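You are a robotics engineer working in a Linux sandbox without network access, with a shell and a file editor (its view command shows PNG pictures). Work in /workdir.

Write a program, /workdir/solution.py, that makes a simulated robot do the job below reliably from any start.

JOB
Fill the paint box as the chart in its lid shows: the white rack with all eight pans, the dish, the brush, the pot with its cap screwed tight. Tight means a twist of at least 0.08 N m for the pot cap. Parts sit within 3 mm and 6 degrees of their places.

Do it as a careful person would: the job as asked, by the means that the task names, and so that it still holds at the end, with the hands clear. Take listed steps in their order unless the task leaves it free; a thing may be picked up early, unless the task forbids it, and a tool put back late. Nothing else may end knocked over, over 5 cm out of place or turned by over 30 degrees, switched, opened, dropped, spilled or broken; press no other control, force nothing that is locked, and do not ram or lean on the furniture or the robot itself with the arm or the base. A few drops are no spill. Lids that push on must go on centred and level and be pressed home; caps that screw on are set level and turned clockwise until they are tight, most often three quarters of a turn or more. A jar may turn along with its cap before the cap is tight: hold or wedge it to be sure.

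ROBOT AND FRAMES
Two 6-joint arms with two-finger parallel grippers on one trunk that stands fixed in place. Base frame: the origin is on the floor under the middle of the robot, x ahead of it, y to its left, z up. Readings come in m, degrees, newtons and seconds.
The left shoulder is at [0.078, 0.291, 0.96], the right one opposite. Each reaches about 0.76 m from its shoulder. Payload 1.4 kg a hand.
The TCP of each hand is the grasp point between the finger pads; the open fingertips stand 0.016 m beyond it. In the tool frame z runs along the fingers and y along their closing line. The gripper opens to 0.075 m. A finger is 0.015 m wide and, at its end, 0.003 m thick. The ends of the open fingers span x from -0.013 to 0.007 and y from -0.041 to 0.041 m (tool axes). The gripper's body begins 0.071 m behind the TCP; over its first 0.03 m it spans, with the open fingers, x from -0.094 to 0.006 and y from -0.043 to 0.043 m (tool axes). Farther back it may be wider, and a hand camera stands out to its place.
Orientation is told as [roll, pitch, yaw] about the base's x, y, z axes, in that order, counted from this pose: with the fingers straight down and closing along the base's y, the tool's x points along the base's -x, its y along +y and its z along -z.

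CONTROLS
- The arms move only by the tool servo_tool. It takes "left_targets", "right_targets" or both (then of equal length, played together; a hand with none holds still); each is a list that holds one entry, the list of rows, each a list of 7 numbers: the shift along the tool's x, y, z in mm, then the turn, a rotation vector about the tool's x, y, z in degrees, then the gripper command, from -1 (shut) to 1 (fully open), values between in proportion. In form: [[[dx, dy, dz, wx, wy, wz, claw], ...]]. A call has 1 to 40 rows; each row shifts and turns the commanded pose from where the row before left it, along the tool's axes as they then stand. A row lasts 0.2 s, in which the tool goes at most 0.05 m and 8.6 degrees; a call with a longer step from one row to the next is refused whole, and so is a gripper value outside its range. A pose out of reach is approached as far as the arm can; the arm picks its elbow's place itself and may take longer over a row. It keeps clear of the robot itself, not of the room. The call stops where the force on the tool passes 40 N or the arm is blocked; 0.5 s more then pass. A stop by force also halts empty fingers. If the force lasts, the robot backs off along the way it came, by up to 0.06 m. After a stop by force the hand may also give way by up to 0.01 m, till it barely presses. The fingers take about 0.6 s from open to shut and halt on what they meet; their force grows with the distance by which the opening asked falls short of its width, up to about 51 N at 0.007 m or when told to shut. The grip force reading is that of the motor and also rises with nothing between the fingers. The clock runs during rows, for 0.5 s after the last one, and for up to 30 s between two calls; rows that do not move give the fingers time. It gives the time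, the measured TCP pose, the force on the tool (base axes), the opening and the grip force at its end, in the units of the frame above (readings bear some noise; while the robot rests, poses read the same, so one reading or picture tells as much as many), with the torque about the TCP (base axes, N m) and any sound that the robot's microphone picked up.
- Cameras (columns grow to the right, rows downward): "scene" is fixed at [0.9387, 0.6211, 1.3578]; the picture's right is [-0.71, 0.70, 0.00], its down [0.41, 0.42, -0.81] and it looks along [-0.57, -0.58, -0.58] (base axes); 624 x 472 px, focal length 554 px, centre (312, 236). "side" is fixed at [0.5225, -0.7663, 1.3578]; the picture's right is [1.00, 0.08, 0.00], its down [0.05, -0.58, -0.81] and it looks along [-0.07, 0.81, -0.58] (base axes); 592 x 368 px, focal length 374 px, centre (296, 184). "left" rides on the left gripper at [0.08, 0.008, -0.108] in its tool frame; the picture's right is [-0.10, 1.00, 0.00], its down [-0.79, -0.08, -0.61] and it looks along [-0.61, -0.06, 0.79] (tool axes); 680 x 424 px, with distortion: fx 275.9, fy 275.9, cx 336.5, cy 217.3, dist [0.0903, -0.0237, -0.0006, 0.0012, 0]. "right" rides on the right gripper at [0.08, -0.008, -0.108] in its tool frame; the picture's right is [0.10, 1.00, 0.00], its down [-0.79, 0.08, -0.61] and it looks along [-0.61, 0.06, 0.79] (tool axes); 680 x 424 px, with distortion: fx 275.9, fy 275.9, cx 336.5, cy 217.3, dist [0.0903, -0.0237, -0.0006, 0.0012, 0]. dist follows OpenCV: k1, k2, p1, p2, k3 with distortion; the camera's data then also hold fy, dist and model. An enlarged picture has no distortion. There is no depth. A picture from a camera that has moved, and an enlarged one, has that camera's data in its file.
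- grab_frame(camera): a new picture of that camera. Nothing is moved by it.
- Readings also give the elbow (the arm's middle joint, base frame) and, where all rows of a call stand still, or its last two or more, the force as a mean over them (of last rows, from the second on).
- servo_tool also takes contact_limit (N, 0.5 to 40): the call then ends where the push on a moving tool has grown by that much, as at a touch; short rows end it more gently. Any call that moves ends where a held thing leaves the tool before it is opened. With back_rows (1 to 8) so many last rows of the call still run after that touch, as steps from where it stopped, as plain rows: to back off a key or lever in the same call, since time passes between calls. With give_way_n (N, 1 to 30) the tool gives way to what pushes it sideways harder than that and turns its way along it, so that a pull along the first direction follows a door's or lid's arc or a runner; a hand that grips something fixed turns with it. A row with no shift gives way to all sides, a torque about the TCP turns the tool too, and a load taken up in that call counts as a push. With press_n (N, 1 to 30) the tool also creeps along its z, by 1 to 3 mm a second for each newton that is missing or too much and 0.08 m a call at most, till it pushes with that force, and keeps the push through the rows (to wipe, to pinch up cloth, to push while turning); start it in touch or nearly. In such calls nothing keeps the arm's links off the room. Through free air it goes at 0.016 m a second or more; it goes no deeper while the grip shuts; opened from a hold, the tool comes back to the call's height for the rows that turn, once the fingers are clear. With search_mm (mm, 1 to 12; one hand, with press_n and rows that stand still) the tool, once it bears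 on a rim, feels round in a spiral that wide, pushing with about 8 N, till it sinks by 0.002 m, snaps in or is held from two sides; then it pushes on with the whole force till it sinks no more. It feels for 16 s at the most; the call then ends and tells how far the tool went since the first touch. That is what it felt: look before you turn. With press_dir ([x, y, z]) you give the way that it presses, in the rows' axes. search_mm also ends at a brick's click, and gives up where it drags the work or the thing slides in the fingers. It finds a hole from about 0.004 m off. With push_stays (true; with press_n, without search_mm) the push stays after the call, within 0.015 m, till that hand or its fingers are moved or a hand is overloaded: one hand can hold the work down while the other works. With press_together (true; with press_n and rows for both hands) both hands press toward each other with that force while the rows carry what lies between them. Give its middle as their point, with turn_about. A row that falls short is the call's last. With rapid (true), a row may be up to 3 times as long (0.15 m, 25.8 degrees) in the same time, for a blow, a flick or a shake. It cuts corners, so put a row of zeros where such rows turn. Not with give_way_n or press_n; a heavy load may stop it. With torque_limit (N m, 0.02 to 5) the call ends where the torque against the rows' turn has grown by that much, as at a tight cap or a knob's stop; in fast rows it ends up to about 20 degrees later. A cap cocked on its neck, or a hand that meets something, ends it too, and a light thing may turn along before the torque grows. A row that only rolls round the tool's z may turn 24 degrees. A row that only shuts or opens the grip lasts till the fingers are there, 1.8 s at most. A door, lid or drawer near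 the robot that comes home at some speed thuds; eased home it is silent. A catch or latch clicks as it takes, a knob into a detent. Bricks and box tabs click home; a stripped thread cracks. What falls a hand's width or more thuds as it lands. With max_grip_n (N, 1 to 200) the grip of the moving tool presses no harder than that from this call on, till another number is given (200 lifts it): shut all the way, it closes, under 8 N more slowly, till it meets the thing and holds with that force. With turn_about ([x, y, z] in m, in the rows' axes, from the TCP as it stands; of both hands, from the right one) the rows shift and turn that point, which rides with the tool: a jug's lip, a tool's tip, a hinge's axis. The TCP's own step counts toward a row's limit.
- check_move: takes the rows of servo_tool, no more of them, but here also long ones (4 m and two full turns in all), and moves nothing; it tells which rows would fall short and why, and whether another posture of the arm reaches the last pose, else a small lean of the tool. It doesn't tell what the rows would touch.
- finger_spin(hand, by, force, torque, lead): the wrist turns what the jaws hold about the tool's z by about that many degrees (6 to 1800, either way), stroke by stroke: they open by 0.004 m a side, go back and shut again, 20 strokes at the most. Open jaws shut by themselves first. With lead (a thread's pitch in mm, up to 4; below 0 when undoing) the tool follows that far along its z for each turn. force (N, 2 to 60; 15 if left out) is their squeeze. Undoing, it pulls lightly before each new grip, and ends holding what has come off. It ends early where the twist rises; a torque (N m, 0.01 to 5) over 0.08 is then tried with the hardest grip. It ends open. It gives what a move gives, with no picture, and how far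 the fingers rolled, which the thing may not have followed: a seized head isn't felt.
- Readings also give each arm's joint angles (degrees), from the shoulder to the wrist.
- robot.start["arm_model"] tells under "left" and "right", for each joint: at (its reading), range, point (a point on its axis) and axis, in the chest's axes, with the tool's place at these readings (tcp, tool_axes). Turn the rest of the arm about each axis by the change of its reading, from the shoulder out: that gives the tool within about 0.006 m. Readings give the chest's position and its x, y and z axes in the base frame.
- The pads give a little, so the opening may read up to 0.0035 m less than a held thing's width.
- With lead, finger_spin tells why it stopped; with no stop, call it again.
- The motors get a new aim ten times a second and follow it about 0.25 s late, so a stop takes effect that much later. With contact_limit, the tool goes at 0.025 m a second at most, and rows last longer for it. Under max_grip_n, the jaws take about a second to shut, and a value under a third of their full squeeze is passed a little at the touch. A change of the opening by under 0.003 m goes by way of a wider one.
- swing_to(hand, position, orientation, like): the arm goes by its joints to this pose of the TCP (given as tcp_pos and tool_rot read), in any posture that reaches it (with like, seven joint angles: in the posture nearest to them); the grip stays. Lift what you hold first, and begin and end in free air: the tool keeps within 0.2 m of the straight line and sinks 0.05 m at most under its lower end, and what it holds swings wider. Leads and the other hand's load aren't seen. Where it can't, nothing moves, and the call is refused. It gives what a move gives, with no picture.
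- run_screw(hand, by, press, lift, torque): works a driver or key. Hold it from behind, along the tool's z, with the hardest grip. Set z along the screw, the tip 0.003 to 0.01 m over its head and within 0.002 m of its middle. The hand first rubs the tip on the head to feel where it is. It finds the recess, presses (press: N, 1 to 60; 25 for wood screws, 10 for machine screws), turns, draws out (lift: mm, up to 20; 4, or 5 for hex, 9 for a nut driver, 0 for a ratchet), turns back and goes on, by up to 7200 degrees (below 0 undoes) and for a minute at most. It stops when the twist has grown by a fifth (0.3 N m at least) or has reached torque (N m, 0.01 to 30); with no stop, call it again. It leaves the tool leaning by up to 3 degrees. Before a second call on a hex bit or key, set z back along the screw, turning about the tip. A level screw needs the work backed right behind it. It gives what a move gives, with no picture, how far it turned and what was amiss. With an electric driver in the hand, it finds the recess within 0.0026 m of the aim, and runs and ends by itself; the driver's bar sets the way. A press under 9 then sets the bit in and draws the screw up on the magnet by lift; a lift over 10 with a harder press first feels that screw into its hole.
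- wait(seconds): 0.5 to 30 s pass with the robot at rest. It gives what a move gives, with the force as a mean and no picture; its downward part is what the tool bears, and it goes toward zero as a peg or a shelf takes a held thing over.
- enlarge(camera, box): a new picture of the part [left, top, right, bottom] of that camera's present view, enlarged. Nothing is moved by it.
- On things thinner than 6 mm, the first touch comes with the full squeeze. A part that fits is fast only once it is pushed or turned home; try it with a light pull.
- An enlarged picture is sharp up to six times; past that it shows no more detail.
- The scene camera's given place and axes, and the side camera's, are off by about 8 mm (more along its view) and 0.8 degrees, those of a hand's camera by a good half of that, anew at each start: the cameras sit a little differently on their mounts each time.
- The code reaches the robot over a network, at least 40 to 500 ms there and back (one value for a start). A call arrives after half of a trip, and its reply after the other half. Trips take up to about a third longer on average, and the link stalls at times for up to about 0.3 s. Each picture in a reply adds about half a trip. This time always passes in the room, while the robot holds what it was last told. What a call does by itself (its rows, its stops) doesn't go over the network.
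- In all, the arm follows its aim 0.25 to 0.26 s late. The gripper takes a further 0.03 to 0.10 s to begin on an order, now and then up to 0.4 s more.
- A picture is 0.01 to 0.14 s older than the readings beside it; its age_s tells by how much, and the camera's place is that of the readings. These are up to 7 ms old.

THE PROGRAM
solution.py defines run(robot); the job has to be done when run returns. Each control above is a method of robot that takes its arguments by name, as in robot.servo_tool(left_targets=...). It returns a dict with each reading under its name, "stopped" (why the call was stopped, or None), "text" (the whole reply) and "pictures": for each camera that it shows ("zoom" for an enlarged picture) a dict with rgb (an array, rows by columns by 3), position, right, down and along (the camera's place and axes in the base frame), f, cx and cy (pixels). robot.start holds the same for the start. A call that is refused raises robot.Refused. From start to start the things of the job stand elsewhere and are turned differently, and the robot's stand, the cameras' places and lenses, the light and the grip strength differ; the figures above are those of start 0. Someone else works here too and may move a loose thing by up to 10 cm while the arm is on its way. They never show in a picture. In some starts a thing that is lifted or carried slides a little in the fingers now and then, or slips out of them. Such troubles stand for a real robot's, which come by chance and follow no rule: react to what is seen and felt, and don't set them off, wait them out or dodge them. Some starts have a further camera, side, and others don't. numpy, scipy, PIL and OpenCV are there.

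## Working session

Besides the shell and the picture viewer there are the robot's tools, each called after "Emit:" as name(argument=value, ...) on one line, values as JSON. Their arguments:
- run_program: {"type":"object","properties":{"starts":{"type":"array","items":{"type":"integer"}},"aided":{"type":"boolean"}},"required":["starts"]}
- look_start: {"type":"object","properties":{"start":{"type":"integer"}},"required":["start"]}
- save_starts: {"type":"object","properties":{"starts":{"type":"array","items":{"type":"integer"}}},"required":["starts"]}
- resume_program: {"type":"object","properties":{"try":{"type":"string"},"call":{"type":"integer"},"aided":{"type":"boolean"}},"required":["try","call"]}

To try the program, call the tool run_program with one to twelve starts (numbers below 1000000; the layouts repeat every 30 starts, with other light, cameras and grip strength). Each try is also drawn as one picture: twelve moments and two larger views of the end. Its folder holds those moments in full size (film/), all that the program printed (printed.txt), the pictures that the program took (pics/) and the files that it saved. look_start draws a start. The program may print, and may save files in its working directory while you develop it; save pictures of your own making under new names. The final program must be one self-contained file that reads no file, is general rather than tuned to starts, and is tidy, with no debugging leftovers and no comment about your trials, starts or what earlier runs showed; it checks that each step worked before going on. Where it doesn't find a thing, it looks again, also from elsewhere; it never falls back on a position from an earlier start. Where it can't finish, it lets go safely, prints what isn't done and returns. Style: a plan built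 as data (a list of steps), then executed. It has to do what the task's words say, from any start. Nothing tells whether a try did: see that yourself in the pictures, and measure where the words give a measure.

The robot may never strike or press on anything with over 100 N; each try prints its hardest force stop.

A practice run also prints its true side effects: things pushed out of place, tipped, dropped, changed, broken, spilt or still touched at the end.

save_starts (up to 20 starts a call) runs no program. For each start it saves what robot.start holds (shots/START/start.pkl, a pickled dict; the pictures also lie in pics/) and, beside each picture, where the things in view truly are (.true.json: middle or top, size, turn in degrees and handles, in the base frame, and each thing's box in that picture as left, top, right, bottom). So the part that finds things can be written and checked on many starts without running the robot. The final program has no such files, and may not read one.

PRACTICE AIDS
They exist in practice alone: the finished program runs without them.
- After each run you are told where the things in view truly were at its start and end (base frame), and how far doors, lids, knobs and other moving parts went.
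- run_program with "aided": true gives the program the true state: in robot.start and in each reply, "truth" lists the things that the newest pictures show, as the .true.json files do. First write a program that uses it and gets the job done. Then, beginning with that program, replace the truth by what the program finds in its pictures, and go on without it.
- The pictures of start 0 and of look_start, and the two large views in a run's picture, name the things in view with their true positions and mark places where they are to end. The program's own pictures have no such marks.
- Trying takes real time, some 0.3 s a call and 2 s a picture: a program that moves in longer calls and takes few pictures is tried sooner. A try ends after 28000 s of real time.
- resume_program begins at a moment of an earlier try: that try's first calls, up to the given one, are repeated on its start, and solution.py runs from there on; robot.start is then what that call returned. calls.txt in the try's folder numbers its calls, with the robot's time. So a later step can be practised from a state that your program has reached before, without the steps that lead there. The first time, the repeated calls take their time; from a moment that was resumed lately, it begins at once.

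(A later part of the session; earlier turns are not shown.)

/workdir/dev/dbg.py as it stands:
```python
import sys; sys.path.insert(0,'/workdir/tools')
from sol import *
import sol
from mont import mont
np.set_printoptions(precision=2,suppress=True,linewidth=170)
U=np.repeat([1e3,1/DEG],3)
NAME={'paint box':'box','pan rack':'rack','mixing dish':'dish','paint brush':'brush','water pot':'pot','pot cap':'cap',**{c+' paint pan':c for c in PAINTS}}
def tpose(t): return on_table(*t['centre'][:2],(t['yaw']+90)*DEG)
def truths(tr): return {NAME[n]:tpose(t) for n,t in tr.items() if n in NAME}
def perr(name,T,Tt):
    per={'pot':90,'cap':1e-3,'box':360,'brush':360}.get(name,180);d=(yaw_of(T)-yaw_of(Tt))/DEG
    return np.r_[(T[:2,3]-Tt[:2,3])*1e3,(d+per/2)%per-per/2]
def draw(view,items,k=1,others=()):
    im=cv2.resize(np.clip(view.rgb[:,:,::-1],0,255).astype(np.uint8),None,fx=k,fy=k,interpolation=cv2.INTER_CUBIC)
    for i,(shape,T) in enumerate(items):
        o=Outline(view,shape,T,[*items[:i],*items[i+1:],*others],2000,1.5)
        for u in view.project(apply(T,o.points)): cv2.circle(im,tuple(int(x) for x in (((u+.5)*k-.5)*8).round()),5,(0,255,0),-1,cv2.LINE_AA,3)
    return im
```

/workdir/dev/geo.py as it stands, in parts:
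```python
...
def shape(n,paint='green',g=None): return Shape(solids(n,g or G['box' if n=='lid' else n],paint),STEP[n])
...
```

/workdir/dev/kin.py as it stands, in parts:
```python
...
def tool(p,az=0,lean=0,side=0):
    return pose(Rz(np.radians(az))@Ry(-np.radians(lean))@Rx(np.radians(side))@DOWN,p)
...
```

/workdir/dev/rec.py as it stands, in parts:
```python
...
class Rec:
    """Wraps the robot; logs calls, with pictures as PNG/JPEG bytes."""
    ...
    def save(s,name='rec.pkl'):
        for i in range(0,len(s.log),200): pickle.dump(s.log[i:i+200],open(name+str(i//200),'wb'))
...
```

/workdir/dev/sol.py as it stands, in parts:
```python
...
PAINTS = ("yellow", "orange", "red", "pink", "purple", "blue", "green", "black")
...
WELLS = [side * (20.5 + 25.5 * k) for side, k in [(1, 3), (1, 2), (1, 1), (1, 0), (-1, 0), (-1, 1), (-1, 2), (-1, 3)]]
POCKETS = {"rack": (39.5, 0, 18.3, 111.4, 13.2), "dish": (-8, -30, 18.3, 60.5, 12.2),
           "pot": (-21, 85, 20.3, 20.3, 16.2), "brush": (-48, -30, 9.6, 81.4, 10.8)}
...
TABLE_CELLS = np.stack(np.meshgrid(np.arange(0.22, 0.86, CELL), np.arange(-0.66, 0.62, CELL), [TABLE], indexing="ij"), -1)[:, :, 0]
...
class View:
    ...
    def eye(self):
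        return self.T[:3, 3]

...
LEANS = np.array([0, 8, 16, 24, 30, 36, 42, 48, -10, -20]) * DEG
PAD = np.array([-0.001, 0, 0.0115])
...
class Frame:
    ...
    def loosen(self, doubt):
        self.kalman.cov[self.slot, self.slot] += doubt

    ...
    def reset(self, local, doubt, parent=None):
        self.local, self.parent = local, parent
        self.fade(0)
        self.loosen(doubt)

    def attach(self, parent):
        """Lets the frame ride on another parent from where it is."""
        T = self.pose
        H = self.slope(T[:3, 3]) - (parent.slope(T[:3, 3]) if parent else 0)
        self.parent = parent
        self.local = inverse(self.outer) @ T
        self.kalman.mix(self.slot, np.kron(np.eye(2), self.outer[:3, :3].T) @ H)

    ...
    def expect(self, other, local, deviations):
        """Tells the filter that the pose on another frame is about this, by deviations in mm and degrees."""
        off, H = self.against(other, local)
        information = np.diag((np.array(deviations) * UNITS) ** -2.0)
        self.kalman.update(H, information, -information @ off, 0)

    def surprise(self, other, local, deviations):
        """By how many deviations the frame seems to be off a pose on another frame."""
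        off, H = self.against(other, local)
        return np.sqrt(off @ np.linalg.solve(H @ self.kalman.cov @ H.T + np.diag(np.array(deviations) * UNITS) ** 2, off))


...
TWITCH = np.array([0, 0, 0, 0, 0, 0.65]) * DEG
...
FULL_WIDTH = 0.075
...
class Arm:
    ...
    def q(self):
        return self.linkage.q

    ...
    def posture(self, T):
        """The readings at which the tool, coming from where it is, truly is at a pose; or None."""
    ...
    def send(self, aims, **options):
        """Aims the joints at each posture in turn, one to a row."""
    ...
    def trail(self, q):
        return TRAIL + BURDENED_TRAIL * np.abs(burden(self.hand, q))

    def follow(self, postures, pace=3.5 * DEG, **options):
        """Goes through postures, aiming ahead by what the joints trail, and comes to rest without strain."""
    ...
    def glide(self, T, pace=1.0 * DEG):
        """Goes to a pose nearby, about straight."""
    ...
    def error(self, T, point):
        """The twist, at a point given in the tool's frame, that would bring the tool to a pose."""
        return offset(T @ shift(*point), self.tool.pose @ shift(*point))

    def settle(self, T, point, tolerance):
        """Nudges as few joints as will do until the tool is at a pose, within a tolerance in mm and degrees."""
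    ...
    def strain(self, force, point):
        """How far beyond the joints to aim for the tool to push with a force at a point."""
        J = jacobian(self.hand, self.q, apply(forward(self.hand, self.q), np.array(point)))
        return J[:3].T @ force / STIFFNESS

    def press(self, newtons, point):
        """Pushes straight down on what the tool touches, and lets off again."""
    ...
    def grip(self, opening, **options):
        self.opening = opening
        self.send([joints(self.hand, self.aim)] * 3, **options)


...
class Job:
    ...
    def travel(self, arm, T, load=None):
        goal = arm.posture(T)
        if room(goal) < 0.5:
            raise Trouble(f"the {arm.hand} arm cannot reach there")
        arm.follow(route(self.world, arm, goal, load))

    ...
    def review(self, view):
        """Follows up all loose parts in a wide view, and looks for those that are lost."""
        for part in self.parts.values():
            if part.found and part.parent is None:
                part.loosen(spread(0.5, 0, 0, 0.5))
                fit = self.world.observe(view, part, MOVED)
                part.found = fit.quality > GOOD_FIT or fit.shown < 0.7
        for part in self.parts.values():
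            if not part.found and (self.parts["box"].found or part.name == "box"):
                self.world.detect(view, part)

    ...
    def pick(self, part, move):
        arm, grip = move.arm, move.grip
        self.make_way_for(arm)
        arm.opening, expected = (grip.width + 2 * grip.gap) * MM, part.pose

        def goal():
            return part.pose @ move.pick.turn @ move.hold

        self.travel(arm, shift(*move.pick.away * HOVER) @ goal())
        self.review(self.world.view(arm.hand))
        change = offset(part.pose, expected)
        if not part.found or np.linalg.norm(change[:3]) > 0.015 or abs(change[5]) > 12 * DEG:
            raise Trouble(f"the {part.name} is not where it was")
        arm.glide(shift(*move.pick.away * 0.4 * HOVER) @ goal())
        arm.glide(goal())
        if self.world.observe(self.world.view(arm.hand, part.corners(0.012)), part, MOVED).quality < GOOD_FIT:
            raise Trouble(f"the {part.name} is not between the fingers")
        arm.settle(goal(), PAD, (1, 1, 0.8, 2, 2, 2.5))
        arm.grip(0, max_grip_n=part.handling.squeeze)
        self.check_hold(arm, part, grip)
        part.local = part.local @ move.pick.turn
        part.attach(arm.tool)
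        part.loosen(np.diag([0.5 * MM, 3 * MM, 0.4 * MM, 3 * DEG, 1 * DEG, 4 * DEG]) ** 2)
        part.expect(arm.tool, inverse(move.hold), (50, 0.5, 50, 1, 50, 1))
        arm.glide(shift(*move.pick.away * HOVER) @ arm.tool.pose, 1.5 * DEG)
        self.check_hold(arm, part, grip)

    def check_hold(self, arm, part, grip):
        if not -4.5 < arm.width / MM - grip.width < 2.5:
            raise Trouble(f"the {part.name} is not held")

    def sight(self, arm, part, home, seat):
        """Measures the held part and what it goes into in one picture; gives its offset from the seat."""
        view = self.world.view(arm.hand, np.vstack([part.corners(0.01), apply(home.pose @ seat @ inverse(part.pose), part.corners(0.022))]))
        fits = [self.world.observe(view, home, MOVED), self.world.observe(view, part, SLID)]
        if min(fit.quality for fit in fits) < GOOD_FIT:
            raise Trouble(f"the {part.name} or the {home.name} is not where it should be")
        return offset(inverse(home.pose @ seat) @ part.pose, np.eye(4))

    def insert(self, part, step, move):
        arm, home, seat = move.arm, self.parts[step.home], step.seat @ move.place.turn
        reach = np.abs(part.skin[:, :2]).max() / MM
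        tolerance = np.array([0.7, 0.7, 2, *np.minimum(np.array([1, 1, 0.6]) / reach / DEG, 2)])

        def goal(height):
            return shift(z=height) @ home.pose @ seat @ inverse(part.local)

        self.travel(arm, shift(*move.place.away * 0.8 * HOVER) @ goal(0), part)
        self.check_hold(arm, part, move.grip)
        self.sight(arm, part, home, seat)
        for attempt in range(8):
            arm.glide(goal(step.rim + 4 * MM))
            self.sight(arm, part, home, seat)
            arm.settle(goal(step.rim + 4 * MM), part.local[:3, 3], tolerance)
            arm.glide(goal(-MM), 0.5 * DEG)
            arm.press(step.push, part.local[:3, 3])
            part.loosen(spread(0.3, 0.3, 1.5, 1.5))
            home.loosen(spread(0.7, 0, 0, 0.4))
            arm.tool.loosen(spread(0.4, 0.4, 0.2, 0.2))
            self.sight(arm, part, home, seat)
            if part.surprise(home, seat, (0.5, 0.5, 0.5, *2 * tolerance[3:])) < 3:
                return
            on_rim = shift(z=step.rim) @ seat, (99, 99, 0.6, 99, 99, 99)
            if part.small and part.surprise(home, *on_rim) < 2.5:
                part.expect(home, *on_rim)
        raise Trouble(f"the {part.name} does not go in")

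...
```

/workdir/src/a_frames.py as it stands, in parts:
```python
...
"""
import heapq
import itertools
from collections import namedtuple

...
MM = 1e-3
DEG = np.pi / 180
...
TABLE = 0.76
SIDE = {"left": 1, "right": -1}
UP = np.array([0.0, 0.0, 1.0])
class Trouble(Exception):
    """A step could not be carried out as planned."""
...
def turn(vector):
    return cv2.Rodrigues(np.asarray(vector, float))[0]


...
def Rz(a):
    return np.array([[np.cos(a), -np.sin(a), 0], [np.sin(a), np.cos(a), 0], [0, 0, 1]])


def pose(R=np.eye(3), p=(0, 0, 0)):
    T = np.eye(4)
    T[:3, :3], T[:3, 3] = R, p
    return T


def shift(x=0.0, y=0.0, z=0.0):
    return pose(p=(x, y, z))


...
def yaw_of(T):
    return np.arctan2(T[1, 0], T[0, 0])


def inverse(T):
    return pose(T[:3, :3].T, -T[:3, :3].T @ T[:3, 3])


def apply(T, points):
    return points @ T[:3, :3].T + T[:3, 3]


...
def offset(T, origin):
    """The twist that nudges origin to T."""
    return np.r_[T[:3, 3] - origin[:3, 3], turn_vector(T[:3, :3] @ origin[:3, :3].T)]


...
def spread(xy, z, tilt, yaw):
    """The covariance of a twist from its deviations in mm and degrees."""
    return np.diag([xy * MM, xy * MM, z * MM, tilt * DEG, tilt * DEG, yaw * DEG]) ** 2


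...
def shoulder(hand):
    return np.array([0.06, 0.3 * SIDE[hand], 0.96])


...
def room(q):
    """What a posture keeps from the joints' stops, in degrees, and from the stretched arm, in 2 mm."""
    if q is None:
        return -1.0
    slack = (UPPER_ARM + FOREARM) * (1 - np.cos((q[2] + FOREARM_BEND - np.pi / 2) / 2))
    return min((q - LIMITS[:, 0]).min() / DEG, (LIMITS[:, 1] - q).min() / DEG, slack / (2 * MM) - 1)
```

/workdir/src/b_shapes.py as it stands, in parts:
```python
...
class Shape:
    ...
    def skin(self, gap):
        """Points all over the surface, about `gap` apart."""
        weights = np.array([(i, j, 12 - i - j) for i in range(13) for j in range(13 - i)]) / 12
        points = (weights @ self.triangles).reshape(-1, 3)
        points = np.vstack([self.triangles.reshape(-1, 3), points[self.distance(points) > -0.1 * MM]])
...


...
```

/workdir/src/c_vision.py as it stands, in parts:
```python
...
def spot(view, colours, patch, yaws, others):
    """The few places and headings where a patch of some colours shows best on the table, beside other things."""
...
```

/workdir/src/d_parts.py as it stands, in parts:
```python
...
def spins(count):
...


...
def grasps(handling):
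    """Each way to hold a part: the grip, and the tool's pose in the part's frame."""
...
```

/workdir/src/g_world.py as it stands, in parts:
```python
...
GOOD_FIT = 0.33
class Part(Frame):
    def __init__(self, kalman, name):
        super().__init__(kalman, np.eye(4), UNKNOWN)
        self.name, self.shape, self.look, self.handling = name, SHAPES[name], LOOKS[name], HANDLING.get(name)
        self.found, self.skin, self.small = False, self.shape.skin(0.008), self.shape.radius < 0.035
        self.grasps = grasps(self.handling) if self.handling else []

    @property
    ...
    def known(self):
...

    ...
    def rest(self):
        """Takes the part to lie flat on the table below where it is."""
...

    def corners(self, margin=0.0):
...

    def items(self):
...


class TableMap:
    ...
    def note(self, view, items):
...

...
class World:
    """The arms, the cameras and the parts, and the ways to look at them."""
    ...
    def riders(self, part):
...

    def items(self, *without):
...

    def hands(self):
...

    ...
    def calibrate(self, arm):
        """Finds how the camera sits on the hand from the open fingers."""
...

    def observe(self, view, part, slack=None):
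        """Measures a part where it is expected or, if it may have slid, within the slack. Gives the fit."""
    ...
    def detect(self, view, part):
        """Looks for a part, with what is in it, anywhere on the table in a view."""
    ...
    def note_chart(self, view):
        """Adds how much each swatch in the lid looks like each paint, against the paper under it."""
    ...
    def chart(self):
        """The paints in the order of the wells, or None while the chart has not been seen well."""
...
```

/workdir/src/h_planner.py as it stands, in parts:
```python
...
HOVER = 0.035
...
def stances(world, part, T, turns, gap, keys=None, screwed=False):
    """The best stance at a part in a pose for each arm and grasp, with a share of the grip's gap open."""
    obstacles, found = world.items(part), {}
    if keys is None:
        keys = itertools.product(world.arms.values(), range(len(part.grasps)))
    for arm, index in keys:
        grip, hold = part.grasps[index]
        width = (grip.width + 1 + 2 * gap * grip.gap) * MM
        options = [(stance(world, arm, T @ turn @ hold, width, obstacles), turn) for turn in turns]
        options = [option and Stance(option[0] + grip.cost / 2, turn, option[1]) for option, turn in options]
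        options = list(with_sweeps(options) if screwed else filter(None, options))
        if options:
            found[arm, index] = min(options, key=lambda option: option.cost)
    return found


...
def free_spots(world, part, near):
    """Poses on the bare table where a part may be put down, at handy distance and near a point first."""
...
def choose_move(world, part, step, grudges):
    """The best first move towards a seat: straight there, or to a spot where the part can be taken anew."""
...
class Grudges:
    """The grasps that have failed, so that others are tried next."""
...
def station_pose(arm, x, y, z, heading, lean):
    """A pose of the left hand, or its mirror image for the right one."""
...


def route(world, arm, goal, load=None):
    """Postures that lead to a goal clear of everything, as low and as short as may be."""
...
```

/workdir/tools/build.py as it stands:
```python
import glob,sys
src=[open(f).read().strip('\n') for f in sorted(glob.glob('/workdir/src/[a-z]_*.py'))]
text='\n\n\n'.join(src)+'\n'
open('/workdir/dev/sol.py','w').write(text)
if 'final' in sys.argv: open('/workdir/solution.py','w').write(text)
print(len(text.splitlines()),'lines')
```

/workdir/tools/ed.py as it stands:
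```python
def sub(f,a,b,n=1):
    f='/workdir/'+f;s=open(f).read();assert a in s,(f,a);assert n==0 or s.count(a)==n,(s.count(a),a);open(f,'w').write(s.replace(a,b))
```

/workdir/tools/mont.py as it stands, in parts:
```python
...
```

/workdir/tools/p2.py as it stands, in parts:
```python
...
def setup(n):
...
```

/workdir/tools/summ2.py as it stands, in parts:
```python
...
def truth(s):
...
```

```bash
cd /workdir; python - <<'E'
import sys; sys.path.insert(0,'tools')
from ed import sub
f='src/h_planner.py'
sub(f,'''    obstacles, found = world.items(part), {}
''','''    riders, found = world.riders(part), {}
    obstacles = world.items(part, *riders) + [(rider.shape, T @ inverse(part.pose) @ rider.pose) for rider in riders]
''')
sub('src/g_world.py','''        self.grasps = grasps(self.handling) if self.handling else []
''','''        self.grasps, self.seat = grasps(self.handling) if self.handling else [], None
''')
E
cat > src/i_job.py <<'E'
# ---------------------------------------------------------------- the job

# A step: a part, what it goes into, its pose there, how high the rim stands over that, the push that seats
# it, the ways round that it may lie, and whether it is screwed on.
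Step = namedtuple("Step", "part home seat rim push ways screwed", defaults=(spins(1), False))
# Where the left hand looks from: x, y, z, heading and lean. The right hand's places mirror these.
LOOKOUTS = [(0.36, 0.18, 1.0, 0, 0), (0.36, 0.18, 1.0, 0, 28), (0.40, 0.36, 1.0, -15, 20), (0.30, 0.33, 0.98, 0, 0),
            (0.56, 0.42, 1.0, -35, 35), (0.52, 0.22, 1.06, 0, 25)]
PARKED = (0.24, 0.42, 0.97, 25, 5)
MOVED = spread(7, 0.1, 0.1, 8)
SLID = spread(3, 3, 6, 6)
PITCH, THREAD_DEPTH = 3 * MM, 7.2 * MM
TIGHT, TURNING_SQUEEZE = 0.11, 15
ATTEMPTS = 6


def make_plan(chart):
    """The pans go in from the rack's knob outwards, which leaves the fingers most room."""
    def pocket(name, height):
        return shift(*np.array([*POCKETS[name][:2], height]) * MM)

    wells = sorted(zip(chart, WELLS), key=lambda well: abs(well[1]))
    return [*(Step(paint, "rack", shift(0, y * MM, 3.8 * MM), 5.6 * MM, 4) for paint, y in wells),
            Step("rack", "box", pocket("rack", 7.8), 5 * MM, 6),
            Step("dish", "box", pocket("dish", 7.8), 4 * MM, 5),
            Step("brush", "box", pocket("brush", 15.5), 10 * MM, 8, ways=spins(2)),
            Step("pot", "box", pocket("pot", 7.8), 8 * MM, 5),
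            Step("cap", "pot", shift(z=27.5 * MM), 0, 3, screwed=True)]


class Job:
    def __init__(self, robot):
        self.world, self.grudges, self.failures = World(robot), Grudges(), Counter()
        self.parts, self.arms, self.move = self.world.parts, self.world.arms, None

    # ---- going and looking

    def travel(self, arm, T, load=None):
        goal = arm.posture(T)
        if room(goal) < 0:
            raise Trouble(f"the {arm.hand} arm cannot reach there")
        arm.follow(route(self.world, arm, goal, load))

    def station(self, arm, station):
        T = station_pose(arm, *station)
        if np.abs(arm.posture(T) - arm.q).max() > 5 * DEG:
            self.travel(arm, T)

    def make_way_for(self, arm):
        self.station(next(other for other in self.arms.values() if other is not arm), PARKED)

    def rise(self, arm, away=UP):
        """Backs off from the work, nearer to the shoulder if the arm is too short for it."""
        inward = (shoulder(arm.hand) - arm.tool.pose[:3, 3]) * [1, 1, 0]
        goals = [shift(*away * HOVER + share * inward) @ arm.tool.pose for share in (0, 0.01, 0.02, 0.04, 0.08)]
        arm.glide(next((T for T in goals if room(arm.posture(T)) > 0.3), goals[-1]), 1.5 * DEG)

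    def review(self, view):
        """Follows up all loose parts in a wide view, and looks for those that are lost."""
        for part in self.parts.values():
            if part.found and part.parent is None:
                part.loosen(spread(0.5, 0, 0, 0.5))
                fit = self.world.observe(view, part, MOVED)
                part.found = fit.quality > GOOD_FIT or fit.shown < 0.7
        for part in self.parts.values():
            if not part.found and (self.parts["box"].found or part.name == "box"):
                self.world.detect(view, part)
        if self.parts["box"].found:
            self.world.note_chart(view)
            self.world.table.note(view, self.world.items() + self.world.hands())

    def survey(self, enough, least=1):
        """Looks from one lookout after another until enough is known."""
        for count, (lookout, arm) in enumerate(itertools.product(LOOKOUTS, self.arms.values())):
            if count >= least and enough():
                return
            with contextlib.suppress(Trouble):
                self.station(arm, lookout)
                self.review(self.world.view(arm.hand))
        for name in self.world.cameras:
            if name not in SIDE and not enough():
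                self.review(self.world.view(name))

    def get_bearings(self):
        for arm in self.arms.values():
            self.station(arm, LOOKOUTS[0])
            self.world.calibrate(arm)
        self.survey(lambda: self.world.chart() and all(part.found for part in self.parts.values() if part.handling), 6)

    def sight(self, arm, part, home, seat):
        """Measures the held part and what it goes into in one picture."""
        view = self.world.view(arm.hand, np.vstack([part.corners(0.01), apply(home.pose @ seat @ inverse(part.pose), part.corners(0.022))]))
        fits = [self.world.observe(view, home, MOVED), self.world.observe(view, part, SLID)]
        if min(fit.quality for fit in fits) < GOOD_FIT:
            raise Trouble(f"the {part.name} or the {home.name} is not where it should be")

    # ---- taking and letting go

    def approach(self, part, move):
        """Brings the open hand over a part, and tells whether the part still lies there."""
        arm, expected = move.arm, part.pose
        self.make_way_for(arm)
        arm.opening = (move.grip.width + 2 * move.grip.gap) * MM
        self.travel(arm, shift(*move.pick.away * HOVER) @ part.pose @ move.pick.turn @ move.hold)
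        self.review(self.world.view(arm.hand))
        change = offset(part.pose, expected)
        return part.known and np.linalg.norm(change[:3]) < 0.012 and abs(change[5]) < 12 * DEG

    def close_in(self, part, move):
        arm = move.arm
        for height in (0.4 * HOVER, 0):
            arm.glide(shift(*move.pick.away * height) @ part.pose @ move.pick.turn @ move.hold)
        self.clasp(part, move, part.handling.squeeze)

    def clasp(self, part, move, squeeze):
        arm = move.arm
        if self.world.observe(self.world.view(arm.hand, part.corners(0.012)), part, MOVED).quality < GOOD_FIT:
            raise Trouble(f"the {part.name} is not between the fingers")
        arm.settle(part.pose @ move.pick.turn @ move.hold, PAD, (1, 1, 0.8, 2, 2, 2.5))
        arm.grip(0, max_grip_n=squeeze)
        part.local, part.seat = part.local @ move.pick.turn, None
        part.attach(arm.tool)
        part.loosen(np.diag([0.5 * MM, 3 * MM, 0.4 * MM, 3 * DEG, 1 * DEG, 4 * DEG]) ** 2)
        part.expect(arm.tool, inverse(move.hold), (50, 0.5, 50, 1, 50, 1))
        self.check_hold(part, move)

    @staticmethod
    def holds(move):
        return -4.5 < move.arm.width / MM - move.grip.width < 2.5

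    def check_hold(self, part, move):
        if not self.holds(move):
            raise Trouble(f"the {part.name} is not held")

    def pick(self, part, move):
        self.close_in(part, move)
        self.rise(move.arm, move.pick.away)
        self.check_hold(part, move)

    def release(self, move, share):
        move.arm.grip((move.grip.width + 2 * max(1.5, share * move.grip.gap)) * MM)

    def set_down(self, part, move):
        arm = move.arm

        def goal(height):
            return shift(z=height) @ move.spot @ move.place.turn @ inverse(part.local)

        self.travel(arm, shift(*move.place.away * 0.8 * HOVER) @ goal(0), part)
        self.check_hold(part, move)
        self.world.observe(self.world.view(arm.hand, part.corners(0.01)), part, SLID)
        arm.glide(goal(6 * MM))
        arm.glide(goal(-2 * MM), 0.5 * DEG)
        arm.press(2, part.local[:3, 3])
        self.release(move, 0.6)
        part.rest()
        self.rise(arm, move.place.away)
        self.review(self.world.view(arm.hand))

    # ---- seating

    def insert(self, part, step, move):
        """Lands the held part on its seat, again and again until it is seen to be in."""
        arm, home, seat = move.arm, self.parts[step.home], step.seat @ move.place.turn
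        reach = np.abs(part.skin[:, :2]).max() / MM
        tolerance = np.array([0.7, 0.7, 2, *np.minimum(np.array([1, 1, 0.6]) / reach / DEG, 2)])
        on_rim = shift(z=step.rim) @ seat, (99, 99, 0.6, 99, 99, 99)

        def goal(height):
            return shift(z=height) @ home.pose @ seat @ inverse(part.local)

        self.travel(arm, shift(*move.place.away * 0.8 * HOVER) @ goal(0), part)
        self.check_hold(part, move)
        self.sight(arm, part, home, seat)
        for _ in range(8):
            arm.glide(goal(step.rim + 4 * MM))
            self.sight(arm, part, home, seat)
            arm.settle(goal(step.rim + 4 * MM), part.local[:3, 3], tolerance)
            arm.glide(goal(-MM), 0.5 * DEG)
            arm.press(step.push, part.local[:3, 3])
            part.loosen(spread(0.3, 0.3, 1.5, 1.5))
            home.loosen(spread(0.7, 0, 0, 0.4))
            arm.tool.loosen(spread(0.4, 0.4, 0.2, 0.2))
            self.sight(arm, part, home, seat)
            if step.screwed:
                part.expect(home, *on_rim)
            if part.surprise(home, seat, (0.5, 0.5, 0.5, *2 * tolerance[3:])) < 3:
                return
            if part.small and not step.screwed and part.surprise(home, *on_rim) < 2.5:
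                part.expect(home, *on_rim)
        raise Trouble(f"the {part.name} does not go in")

    def leave(self, part, step, move, seat):
        self.release(move, 0.7 * step.screwed)
        part.reset(seat, spread(0.3, 0.3, 0.5, 0.6), self.parts[step.home])
        part.seat = seat
        self.rise(move.arm, move.place.away)
        self.check_seats(self.world.view(move.arm.hand), [part])

    def check_seats(self, view, parts):
        """Takes back the seat of each part that a view shows to be off it; gives the parts that it shows."""
        shown = []
        for part in parts:
            self.world.observe(view, part.home, MOVED if part.home.parent is None else None)
            part.loosen(spread(0.3, 0.3, 0.4, 0.4))
            fit = self.world.observe(view, part, SLID)
            if fit.shown > 0.5:
                shown.append(part)
                if fit.quality < GOOD_FIT or fit.colours < 0.4:
                    part.seat, part.found = None, False
                elif part.surprise(part.home, part.seat, (0.8, 0.8, 0.8, 2, 2, 2)) > 3:
                    part.seat = None
        return shown

    def stroke(self, part, move):
        """Turns the held cap clockwise as far as the hand goes, and gives the twist felt on the way."""
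        arm, start, middle = move.arm, move.arm.tool.pose, part.pose[:3, 3]
        angles = np.arange(0, move.place.sweep + DEG, 5 * DEG)
        postures = [arm.posture(shift(*middle - UP * PITCH * a / (2 * np.pi)) @ pose(Rz(-a)) @ shift(*-middle) @ start) for a in angles]
        if min(map(room, postures)) < 0:
            raise Trouble(f"the {arm.hand} arm cannot turn the {part.name}")
        lean_in = arm.strain(-2 * UP, part.local[:3, 3])
        aims = [q + arm.trail(q) * np.tanh((q - last) / (0.3 * DEG)) + lean_in for last, q in zip(postures, postures[1:])]
        twists = [arm.send(aims[k:k + 3])[f"{arm.hand}_torque"][2] for k in range(0, len(aims), 3)]
        arm.send([arm.q + TWITCH, arm.q])
        return np.array(twists), postures

    def screw(self, part, step, move):
        """Turns the cap stroke by stroke, until it is down and the fingers slip on it."""
        arm, home, felt, tight = move.arm, self.parts[step.home], [], 0
        again = move._replace(pick=move.place._replace(turn=np.eye(4)))
        while len(felt) * move.place.sweep < 1200 * DEG:
            twists, postures = self.stroke(part, move)
            part.loosen(spread(0.3, 0.3, 1, 0))
            self.sight(arm, part, home, step.seat)
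            depth = step.seat[2, 3] - (inverse(home.pose) @ part.pose)[2, 3]
            tight = tight + 1 if felt and np.median((twists - np.median(felt[:6], axis=0))[-3:]) > TIGHT else 0
            felt.append(twists)
            self.log(depth, twists, tight)
            if tight > 1:
                if depth < THREAD_DEPTH - 2 * MM:
                    raise Trouble(f"the {part.name} binds before it is down")
                return
            self.release(move, 0.8)
            part.attach(home)
            part.local = shift(z=-depth) @ step.seat @ move.place.turn
            arm.follow(postures[::-3])
            self.clasp(part, again, TURNING_SQUEEZE)
        raise Trouble(f"the {part.name} does not get tight")

    def log(self, *a):
        pass

    # ---- the steps

    @contextlib.contextmanager
    def blaming(self, kind, part, move):
        try:
            yield
        except Trouble:
            self.grudges.failures.append((kind, part, move.arm, move.hold))
            raise

    def put(self, step):
        part, home = self.parts[step.part], self.parts[step.home]
        for _ in range(4):
            self.survey(lambda: part.known and home.known, 0)
            if not (part.known and home.known):
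                raise Trouble(f"the {(home if part.known else part).name} is not to be seen")
            move = self.move = choose_move(self.world, part, step, self.grudges)
            with self.blaming("pick", part, move):
                if not (self.approach(part, move) and home.known):
                    continue
                self.pick(part, move)
            if move.spot is not None:
                self.set_down(part, move)
                continue
            with self.blaming("place", part, move):
                self.insert(part, step, move)
                if step.screwed:
                    self.screw(part, step, move)
                return self.leave(part, step, move, shift(z=-THREAD_DEPTH * step.screwed) @ step.seat @ move.place.turn)
        raise Trouble(f"the {part.name} does not get nearer to its place")

    def put_aside(self, part):
        """Sets a held part down on a free spot of the table."""
        move = self.move
        self.rise(move.arm)
        for T in itertools.islice(free_spots(self.world, part, part.pose[:3, 3]), 250):
            places = stances(self.world, part, T, part.handling.turns, 0.6, [(move.arm, move.grasp)])
            if places:
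                return self.set_down(part, move._replace(place=places[move.arm, move.grasp], spot=T))

    def recover(self):
        """Leaves the hand empty and clear of the work after a step has failed."""
        if self.move is None:
            return
        arm = self.move.arm
        for part in self.parts.values():
            if part.held and self.holds(self.move):
                with contextlib.suppress(Trouble):
                    self.put_aside(part)
            if part.held:
                with contextlib.suppress(Trouble):
                    self.release(self.move, 1)
                part.rest()
                part.found = False
        with contextlib.suppress(Trouble):
            if arm.tool.pose[2, 3] < TABLE + 0.07:
                self.rise(arm)
            self.review(self.world.view(arm.hand))
        self.move = None

    def done(self, step):
        part = self.parts[step.part]
        return part.seat is not None and part.found

    def next_step(self, plan):
        """The first step that is still open; one that keeps failing lets others go first, but none fills a gap later."""
        waiting = [step for step in plan if not self.done(step) and self.failures[step.part] < ATTEMPTS]
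        ready = [step for k, step in enumerate(waiting) if not any(earlier.home == step.part or earlier.part == step.home for earlier in waiting[:k])]
        return min(ready, key=lambda step: (step.home != "rack", self.failures[step.part] // 2), default=None)

    def work_through(self, plan):
        while step := self.next_step(plan):
            try:
                self.put(step)
            except Trouble as trouble:
                print(f"{step.part}: {trouble}")
                self.recover()
            self.failures[step.part] += not self.done(step)

    def inspect(self, plan):
        """Looks at everything that has been seated once more, from both sides."""
        for arm in self.arms.values():
            with contextlib.suppress(Trouble):
                self.make_way_for(arm)
                arm.opening = FULL_WIDTH
                middle = self.parts["box"].pose[:3, 3]
                self.station(arm, (middle[0] - 0.06, SIDE[arm.hand] * middle[1] + 0.06, 0.93, -10, 25))
                self.check_seats(self.world.view(arm.hand), [self.parts[step.part] for step in plan if self.done(step)])

    def withdraw(self):
        self.recover()
        for arm in self.arms.values():
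            with contextlib.suppress(Trouble):
                self.station(arm, PARKED)


def run(robot):
    job = Job(robot)
    job.get_bearings()
    plan = make_plan(job.world.chart())
    for _ in range(3):
        job.work_through(plan)
        job.inspect(plan)
        if all(map(job.done, plan)):
            break
        job.failures.clear()
    job.withdraw()
    missing = [step.part for step in plan if not job.done(step)]
    print("Not done: " + ", ".join(missing) if missing else "The box is filled and the cap is tight.")
E
sed -i 's/^import heapq/import contextlib\nimport heapq/; s/^from collections import namedtuple/from collections import Counter, namedtuple/' src/a_frames.py
python tools/build.py
cat > tools/p3.py <<'E'
import sys,pickle,time; sys.path.insert(0,'/workdir/dev')
from p2 import *
def lean(m): return np.arccos(-m.hold[2,2])/DEG*np.sign(LEANS[m.grasp%len(LEANS)]+1e-6)
def fake_table(job):
    w=job.world;bx=job.parts['box'].pose[0,3]
    w.table.roomy[:]=(TABLE_CELLS[...,0]>bx-.16)&(TABLE_CELLS[...,0]<bx+.02)&(np.abs(TABLE_CELLS[...,1]-job.parts['box'].pose[1,3]-.05)<.4)
def simulate(job,only=None):
    w=job.world;line='';fake_table(job);plan=make_plan(PAINTS);worst=0
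    while step:=job.next_step(plan):
        part,home=job.parts[step.part],job.parts[step.home]
        if part.found and (only is None or step.part in only):
            try:
                for k in range(3):
                    m=choose_move(w,part,step,job.grudges)
                    line+=' %s:%s%.0f/%.0f%s(%.0f)'%(part.name[:3],m.arm.hand[0],m.grip.width,lean(m),'s%.0f'%(m.place.sweep/DEG) if m.place.sweep else '',m.cost)
                    if m.spot is None: break
                    line+='@%.2f,%.2f'%tuple(m.spot[:2,3]);part.reset(m.spot,spread(1,1,1,1))
            except Trouble as t:
                line+=' **%s**'%t;job.failures[step.part]+=2;continue
        part.reset(step.seat,spread(1,1,1,1),home);part.found=True;part.seat=step.seat
    return line
if __name__=='__main__':
  for n in map(int,sys.argv[1:]) if len(sys.argv)>1 else range(20):
    job,tr=setup(n);t0=time.time();print(n,simulate(job),'%.0fs'%(time.time()-t0),flush=True)
E
(python tools/p3.py 0 1 2 3 4 5 6 7 8 9 > /tmp/a.txt 2>&1 & python tools/p3.py 10 11 12 13 14 15 16 17 18 19 > /tmp/b.txt 2>&1; wait); cat /tmp/a.txt /tmp/b.txt
```

```text
1708 lines
0  pin:l30/-10(15) pur:l30/0(13) red:l19/16(12) blu:l30/0(14) ora:l19/16(12) gre:l30/0(13) yel:l19/16(13) bla:l30/0(13) rac:l11/42(18) dis:r42/24(13) bru:r12/0(11) **no grasp fits at the pot** **no grasp fits at the pot** **no grasp fits at the pot** **no grasp fits the place of the cap** **no grasp fits the place of the cap** **no grasp fits the place of the cap** 12s
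1  pin:l19/42(25) pur:l19/36(17) red:l19/30(17) blu:l19/30(15) ora:l19/24(17) gre:l19/30(15) yel:l19/30(17) bla:l19/36(15) rac:l11/24(23)@0.46,0.03 rac:r11/36(12) dis:r42/24(14) bru:r12/8(12) **no grasp fits at the pot** **no grasp fits at the pot** **no grasp fits at the pot** **no grasp fits the place of the cap** **no grasp fits the place of the cap** **no grasp fits the place of the cap** 8s
2  pin:l30/0(7) pur:l30/0(7) red:l30/0(6) blu:l19/8(6) ora:l30/8(7) gre:l19/8(7) yel:l30/0(6) bla:l19/8(7) rac:l23/36(14) dis:r42/24(10) bru:r12/0(10) pot:r29/0(10) cap:r37/0s120(9) 13s
3  pin:l19/42(24) pur:l19/16(12) red:l19/16(10) blu:l19/24(13) ora:l19/16(10) gre:l19/24(13) yel:l19/16(10) bla:l19/24(13) rac:l11/16(18)@0.42,0.09 rac:r11/30(11) dis:r42/16(12) bru:r12/8(11) pot:r40/30(11) cap:r37/36s105(18) 8s
4  pin:l19/-10(9) pur:l30/0(11) red:l19/0(4) blu:l19/0(7) ora:l19/0(6) gre:l19/8(7) yel:l19/0(6) bla:l19/8(6) rac:l23/16(8) dis:r42/8(11) bru:r12/0(11) pot:l40/0(11) cap:r37/24s90(12) 11s
5  pin:l19/42(25) pur:l19/36(17) red:l19/24(17) blu:l19/30(15) ora:l19/24(16) gre:l19/36(16) yel:l19/24(16) bla:l19/36(16) rac:l11/30(24)@0.48,-0.00 rac:r11/36(12) dis:r36/24(23)@0.48,-0.18 dis:r42/24(13) bru:r12/0(12) pot:r40/46(19) cap:r37/36s75(17) 7s
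6  pin:l30/8(7) pur:l30/16(7) red:l19/8(7) blu:l30/16(8) ora:l19/8(7) gre:l30/24(9) yel:l19/8(6) bla:l19/30(11) rac:r11/36(8) dis:r42/8(7) bru:r12/0(10) pot:r40/30(10) cap:r37/0s120(12) 11s
7  pin:l19/42(26) pur:l19/36(17) red:l19/30(17) blu:l19/30(14) ora:l19/24(17) gre:l19/42(20) yel:l19/24(17) bla:l30/16(25)@0.48,0.18 bla:l19/36(15) rac:l11/30(32)@0.50,0.12 rac:r11/46(20) dis:r42/30(15) bru:r12/8(13) pot:l40/36(16) cap:l37/42s75(19) 9s
8  pin:l30/0(11) pur:l30/0(11) red:l30/0(7) blu:l19/8(11) ora:l30/24(5) gre:l19/8(11) yel:l30/8(7) bla:l19/8(11) rac:l11/42(18) dis:r42/30(12) bru:r12/0(11) pot:l40/16(12) cap:r37/30s120(12) 12s
9  pin:l30/0(8) pur:l30/-10(8) red:l30/0(8) blu:l19/16(8) ora:l30/0(8) gre:l19/24(9) yel:l30/0(8) bla:l19/24(9) rac:l23/-10(15)@0.42,0.03 rac:r23/16(8) dis:r42/8(11) bru:r12/0(11) pot:r40/16(11) **no grasp fits at the cap** **no grasp fits at the cap** **no grasp fits at the cap** 15s
10  pin:l19/42(25) pur:l19/24(17) red:l19/24(16) blu:l19/24(14) ora:l19/24(17) gre:l19/30(14) yel:l19/24(17) bla:l19/30(14) rac:l11/24(29)@0.48,0.09 rac:r11/42(18) dis:r42/30(15) bru:r12/8(12) pot:l40/30(15) cap:r37/42s60(19) 8s
11  pin:l30/0(11) pur:l30/0(11) red:l19/8(11) blu:l19/8(8) ora:l19/8(11) gre:l19/8(8) yel:l19/8(11) bla:l19/16(8) rac:l11/0(13)@0.34,0.03 rac:r23/8(7) dis:r42/0(7) bru:r12/0(10) pot:r40/8(11) cap:r37/16s120(10) 12s
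12  pin:l19/42(25) pur:l19/36(17) red:l19/24(16) blu:l19/30(14) ora:l19/24(17) gre:l19/30(15) yel:l30/42(28)@0.46,0.21 yel:l19/24(16) bla:l19/36(15) rac:l11/24(23)@0.46,0.03 rac:r11/36(11) dis:r36/46(25) bru:r12/8(12) pot:r40/30(15) cap:r37/30s60(15) 7s
13  pin:l30/0(11) pur:l30/0(11) red:l30/0(11) blu:l30/0(11) ora:l19/8(11) gre:l30/0(11) yel:l19/8(11) bla:l30/42(14) rac:l11/24(9) dis:r36/24(10) bru:r12/8(11) pot:l40/36(15) cap:l37/16s120(13) 11s
14  pin:l19/42(24) pur:l19/24(13) red:l19/24(11) blu:l19/30(10) ora:l19/24(10) gre:l19/30(10) yel:l19/16(10) bla:l19/30(11) rac:l11/24(17)@0.42,-0.00 rac:r11/24(9) dis:r42/16(12) bru:r12/0(11) pot:r40/16(12) cap:r37/24s120(14) 10s
15  pin:l30/0(7) pur:l30/0(7) red:l19/8(7) blu:l30/0(7) ora:l19/8(7) gre:l30/8(7) yel:l19/8(7) bla:l30/16(8) rac:l11/30(7) dis:r42/36(12) bru:r12/8(11) pot:r40/24(14) cap:l37/16s120(13) 12s
16  pin:l30/0(11) pur:l30/0(11) red:l30/8(7) blu:l19/0(7) ora:l30/8(8) gre:l19/8(12) yel:l30/16(8) bla:l19/8(11) rac:l11/24(6) dis:r36/30(11) bru:r12/8(11) pot:l40/8(11) **no grasp fits at the cap** **no grasp fits at the cap** **no grasp fits at the cap** 13s
17  pin:l30/0(7) pur:l30/0(11) red:l19/8(6) blu:l19/8(6) ora:l19/8(6) gre:l19/0(7) yel:l30/0(6) bla:l30/0(11) rac:l11/24(6) dis:r42/8(8) bru:r12/0(10) pot:r40/16(12) cap:r37/16s120(13) 12s
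18  pin:l30/42(17) pur:l30/30(14) red:l30/16(12) blu:l19/30(15) ora:l19/46(20) gre:l19/36(16) yel:l30/8(12) bla:l30/42(18) rac:r11/46(18) dis:r42/16(11) bru:r12/0(11) pot:r29/30(14) cap:r37/42s120(18) 9s
19  pin:r30/0(19)@0.32,0.03 pin:l30/0(11) pur:l30/0(11) red:l19/8(7) blu:l19/8(4) ora:l19/8(7) gre:l19/8(6) yel:l19/8(7) bla:l19/0(7) rac:l11/8(13)@0.34,0.03 rac:r23/8(7) dis:r42/0(10) bru:r12/0(10) pot:r29/-10(14) cap:r37/8s120(10) 15s
```

```bash
cd /workdir; cat > dev/tr.py <<'E'
"""dev: wraps the job with logging"""
import sys,time,traceback,os
from dbg import *
from rec import Rec
class T: pass
INV={b:a for a,b in NAME.items()}
def install(robot,pics=True):
    G=T();G.robot=robot;G.n=0;G.job=None
    os.makedirs('dbg',exist_ok=True)
    def clock():
        for n,k,r in robot.log[::-1]:
            if 'clock' in r: return r['clock']
    def P(*a): print('[%d %.0f]'%(len(robot.log)-1,clock()),*a,file=G.f,flush=True)
    G.P=P;G.f=open('trace.txt','w')
    def wrap(cls,name,after=None,before=None):
        o=getattr(cls,name)
        def f(self,*a,**k):
            if before: before(self,*a,**k)
            r=o(self,*a,**k)
            if after: after(self,r,*a,**k)
            return r
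        setattr(cls,name,f)
    def lean(m): return np.arccos(-m.hold[2,2])/DEG*np.sign(LEANS[m.grasp%len(LEANS)]+1e-6)
    def terr(part):
        t=robot.truth.get(INV.get(part.name))
        return '' if not t else 'err %s z %.3f tilt %s'%(perr(part.name,part.pose,tpose(t)).round(1),t['centre'][2],t['tilt'])
    wrap(Job,'approach',before=lambda s,part,m,*a:P('PICK',part.name,m.arm.hand,'w',m.grip.width,'lean %.0f cost %.1f %.1f'%(lean(m),m.pick.cost,m.place.cost),'spot' if m.spot is not None else '','q',(m.arm.posture(part.pose@m.pick.turn@m.hold)/DEG).round()),
        after=lambda s,r,part,m:P(' approached',r,terr(part)))
    wrap(Job,'pick',after=lambda s,r,part,m,*a:P(' held w %.1f'%(m.arm.width*1e3),'in hand',offset(part.local,inverse(m.hold))*U))
    def tru(part,home,seat):
        if INV[part.name] not in robot.truth or INV[home.name] not in robot.truth: return ''
        R=robot.truth[INV[home.name]];t=robot.truth[INV[part.name]];Th=tpose(R);Th[2,3]=R['foot_top_z'][0]
        per={'pot':90,'rack':180}.get(home.name,360)*DEG;d=yaw_of(home.pose)-yaw_of(Th);Th=Th@pose(Rz(np.round(d/per)*per))
        p=apply(inverse(Th),np.array(t['centre']))-seat[:3,3];p[2]-=part.shape.middle[2]
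        return 'true %s yaw %.0f tilt %s'%((p*1e3).round(1),t['yaw']-R['yaw'],t['tilt'])
    G.tru=tru
    def off(part,home,seat): return (offset(inverse(home.pose)@part.pose,seat)*U).round(1)
    wrap(Job,'sight',after=lambda s,r,arm,part,home,seat:P('  sight',off(part,home,seat),'q',G.q[-2:],tru(part,home,seat)))
    def cs(s,r,view,parts):
        for p in parts:
            st=[x for x in G.plan if x.part==p.name][0]
            P(' SEAT' if p.seat is not None else ' UNSEATED',p.name,'shown' if p in r else 'hidden',G.fits.get(p.name),off(p,p.home,p.seat)if p.seat is not None else '',tru(p,p.home,st.seat))
    wrap(Job,'check_seats',after=cs)
    def wb(s,plan): G.plan=plan
    wrap(Job,'work_through',before=wb)
    wrap(Job,'recover',before=lambda s:sys.exc_info()[1] and P('TROUBLE',sys.exc_info()[1]))
    wrap(Job,'set_down',before=lambda s,p,m:P(' set down at',m.spot[:2,3],yaw_of(m.spot)/DEG),after=lambda s,r,p,m:P(' set',terr(p)))
    Job.log=lambda s,*a:P('   LOG',*a)
    wrap(Frame,'surprise',after=lambda s,r,*a:P('   surprise %.1f'%r))
    wrap(Arm,'glide',after=lambda s,r,X,*a,**k:np.abs(s.error(X,PAD)[:3]).max()>.003 and P('  glide err',(s.error(X,PAD)*U).round(1)))
    G.nud=0
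    def nb(s,c): G.nud+=1
    wrap(Arm,'nudge_joints',before=nb)
    def sa(s,r,X,p,t): (G.nud>3 or not r) and P('  settle',r,G.nud,(s.error(X,p)*U).round(1));G.nud=0
    wrap(Arm,'settle',after=sa)
    def pb(s,*a,**k): G.T0=s.tool.pose
    wrap(Arm,'press',before=pb,after=lambda s,r,*a,**k:P('  press moved',(offset(s.tool.pose@shift(*PAD),G.T0@shift(*PAD))*U).round(1),'F',robot.log[-2][2].get(s.hand+'_wrist_force')))
    def snd(s,r,*a,**k):
        x={k:v for k,v in r.items() if 'sound' in k or 'hear' in k}
        if x: P('   SOUND',x)
    wrap(Arm,'send',after=snd)
    G.q=[];G.view=None;G.fits={}
    def oa(s,r,view,part,*a):
        G.q.append(float(round(r.quality,2)));G.fits[part.name]='q%.2f c%.2f s%.2f'%(r.quality,r.colours,r.shown)
        if r.quality<GOOD_FIT and r.shown>.5: P('   poor',part.name,'%.2f %.2f'%(r.quality,r.shown))
    wrap(World,'observe',after=oa)
    wrap(World,'detect',after=lambda s,r,view,part,*a:r and P('   found',part.name,(part.pose[:2,3]*1e3).round(),terr(part)))
    def flush():
        if G.view and pics:
            v,n=G.view;w=G.job.world;v.T=v.camera.pose
            cv2.imwrite('dbg/%04d.jpg'%n,draw(v,w.items()+w.hands(),1),[1,80])
        G.view=None
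    G.flush=flush
    def va(s,r,*a,**k): G.view=(r,len(robot.log)-1)
    wrap(World,'view',before=lambda *a,**k:flush(),after=va)
    wrap(Arm,'send',before=lambda *a,**k:flush())
    def ji(s,r,*a): G.job=s
    wrap(Job,'__init__',after=ji)
    return G
def main(robot,body,pics=True):
    robot=Rec(robot);G=install(robot,pics);t0=time.process_time()
    try: body(robot,G)
    except Exception: traceback.print_exc(file=G.f);print(traceback.format_exc()[-300:])
    G.flush();G.P('cpu %.0f'%(time.process_time()-t0));robot.save()
    if G.job:
        t=G.job.world.table;cv2.imwrite('table.png',np.dstack([t.bare*120,t.roomy*120,t.clutter*255]).astype(np.uint8)[::-1,::-1])
E
cat > solution.py <<'E'
import sys; sys.path.insert(0,'/workdir/dev')
from tr import *
def body(robot,G):
    job=Job(robot);job.get_bearings();G.P(job.world.chart(),job.world.swatches.max(1))
    plan=make_plan(PAINTS)[8:];sol.ATTEMPTS=2
    job.work_through(plan);job.inspect(plan);job.withdraw()
def run(robot): main(robot,body)
E
```

```text
(no output)
```

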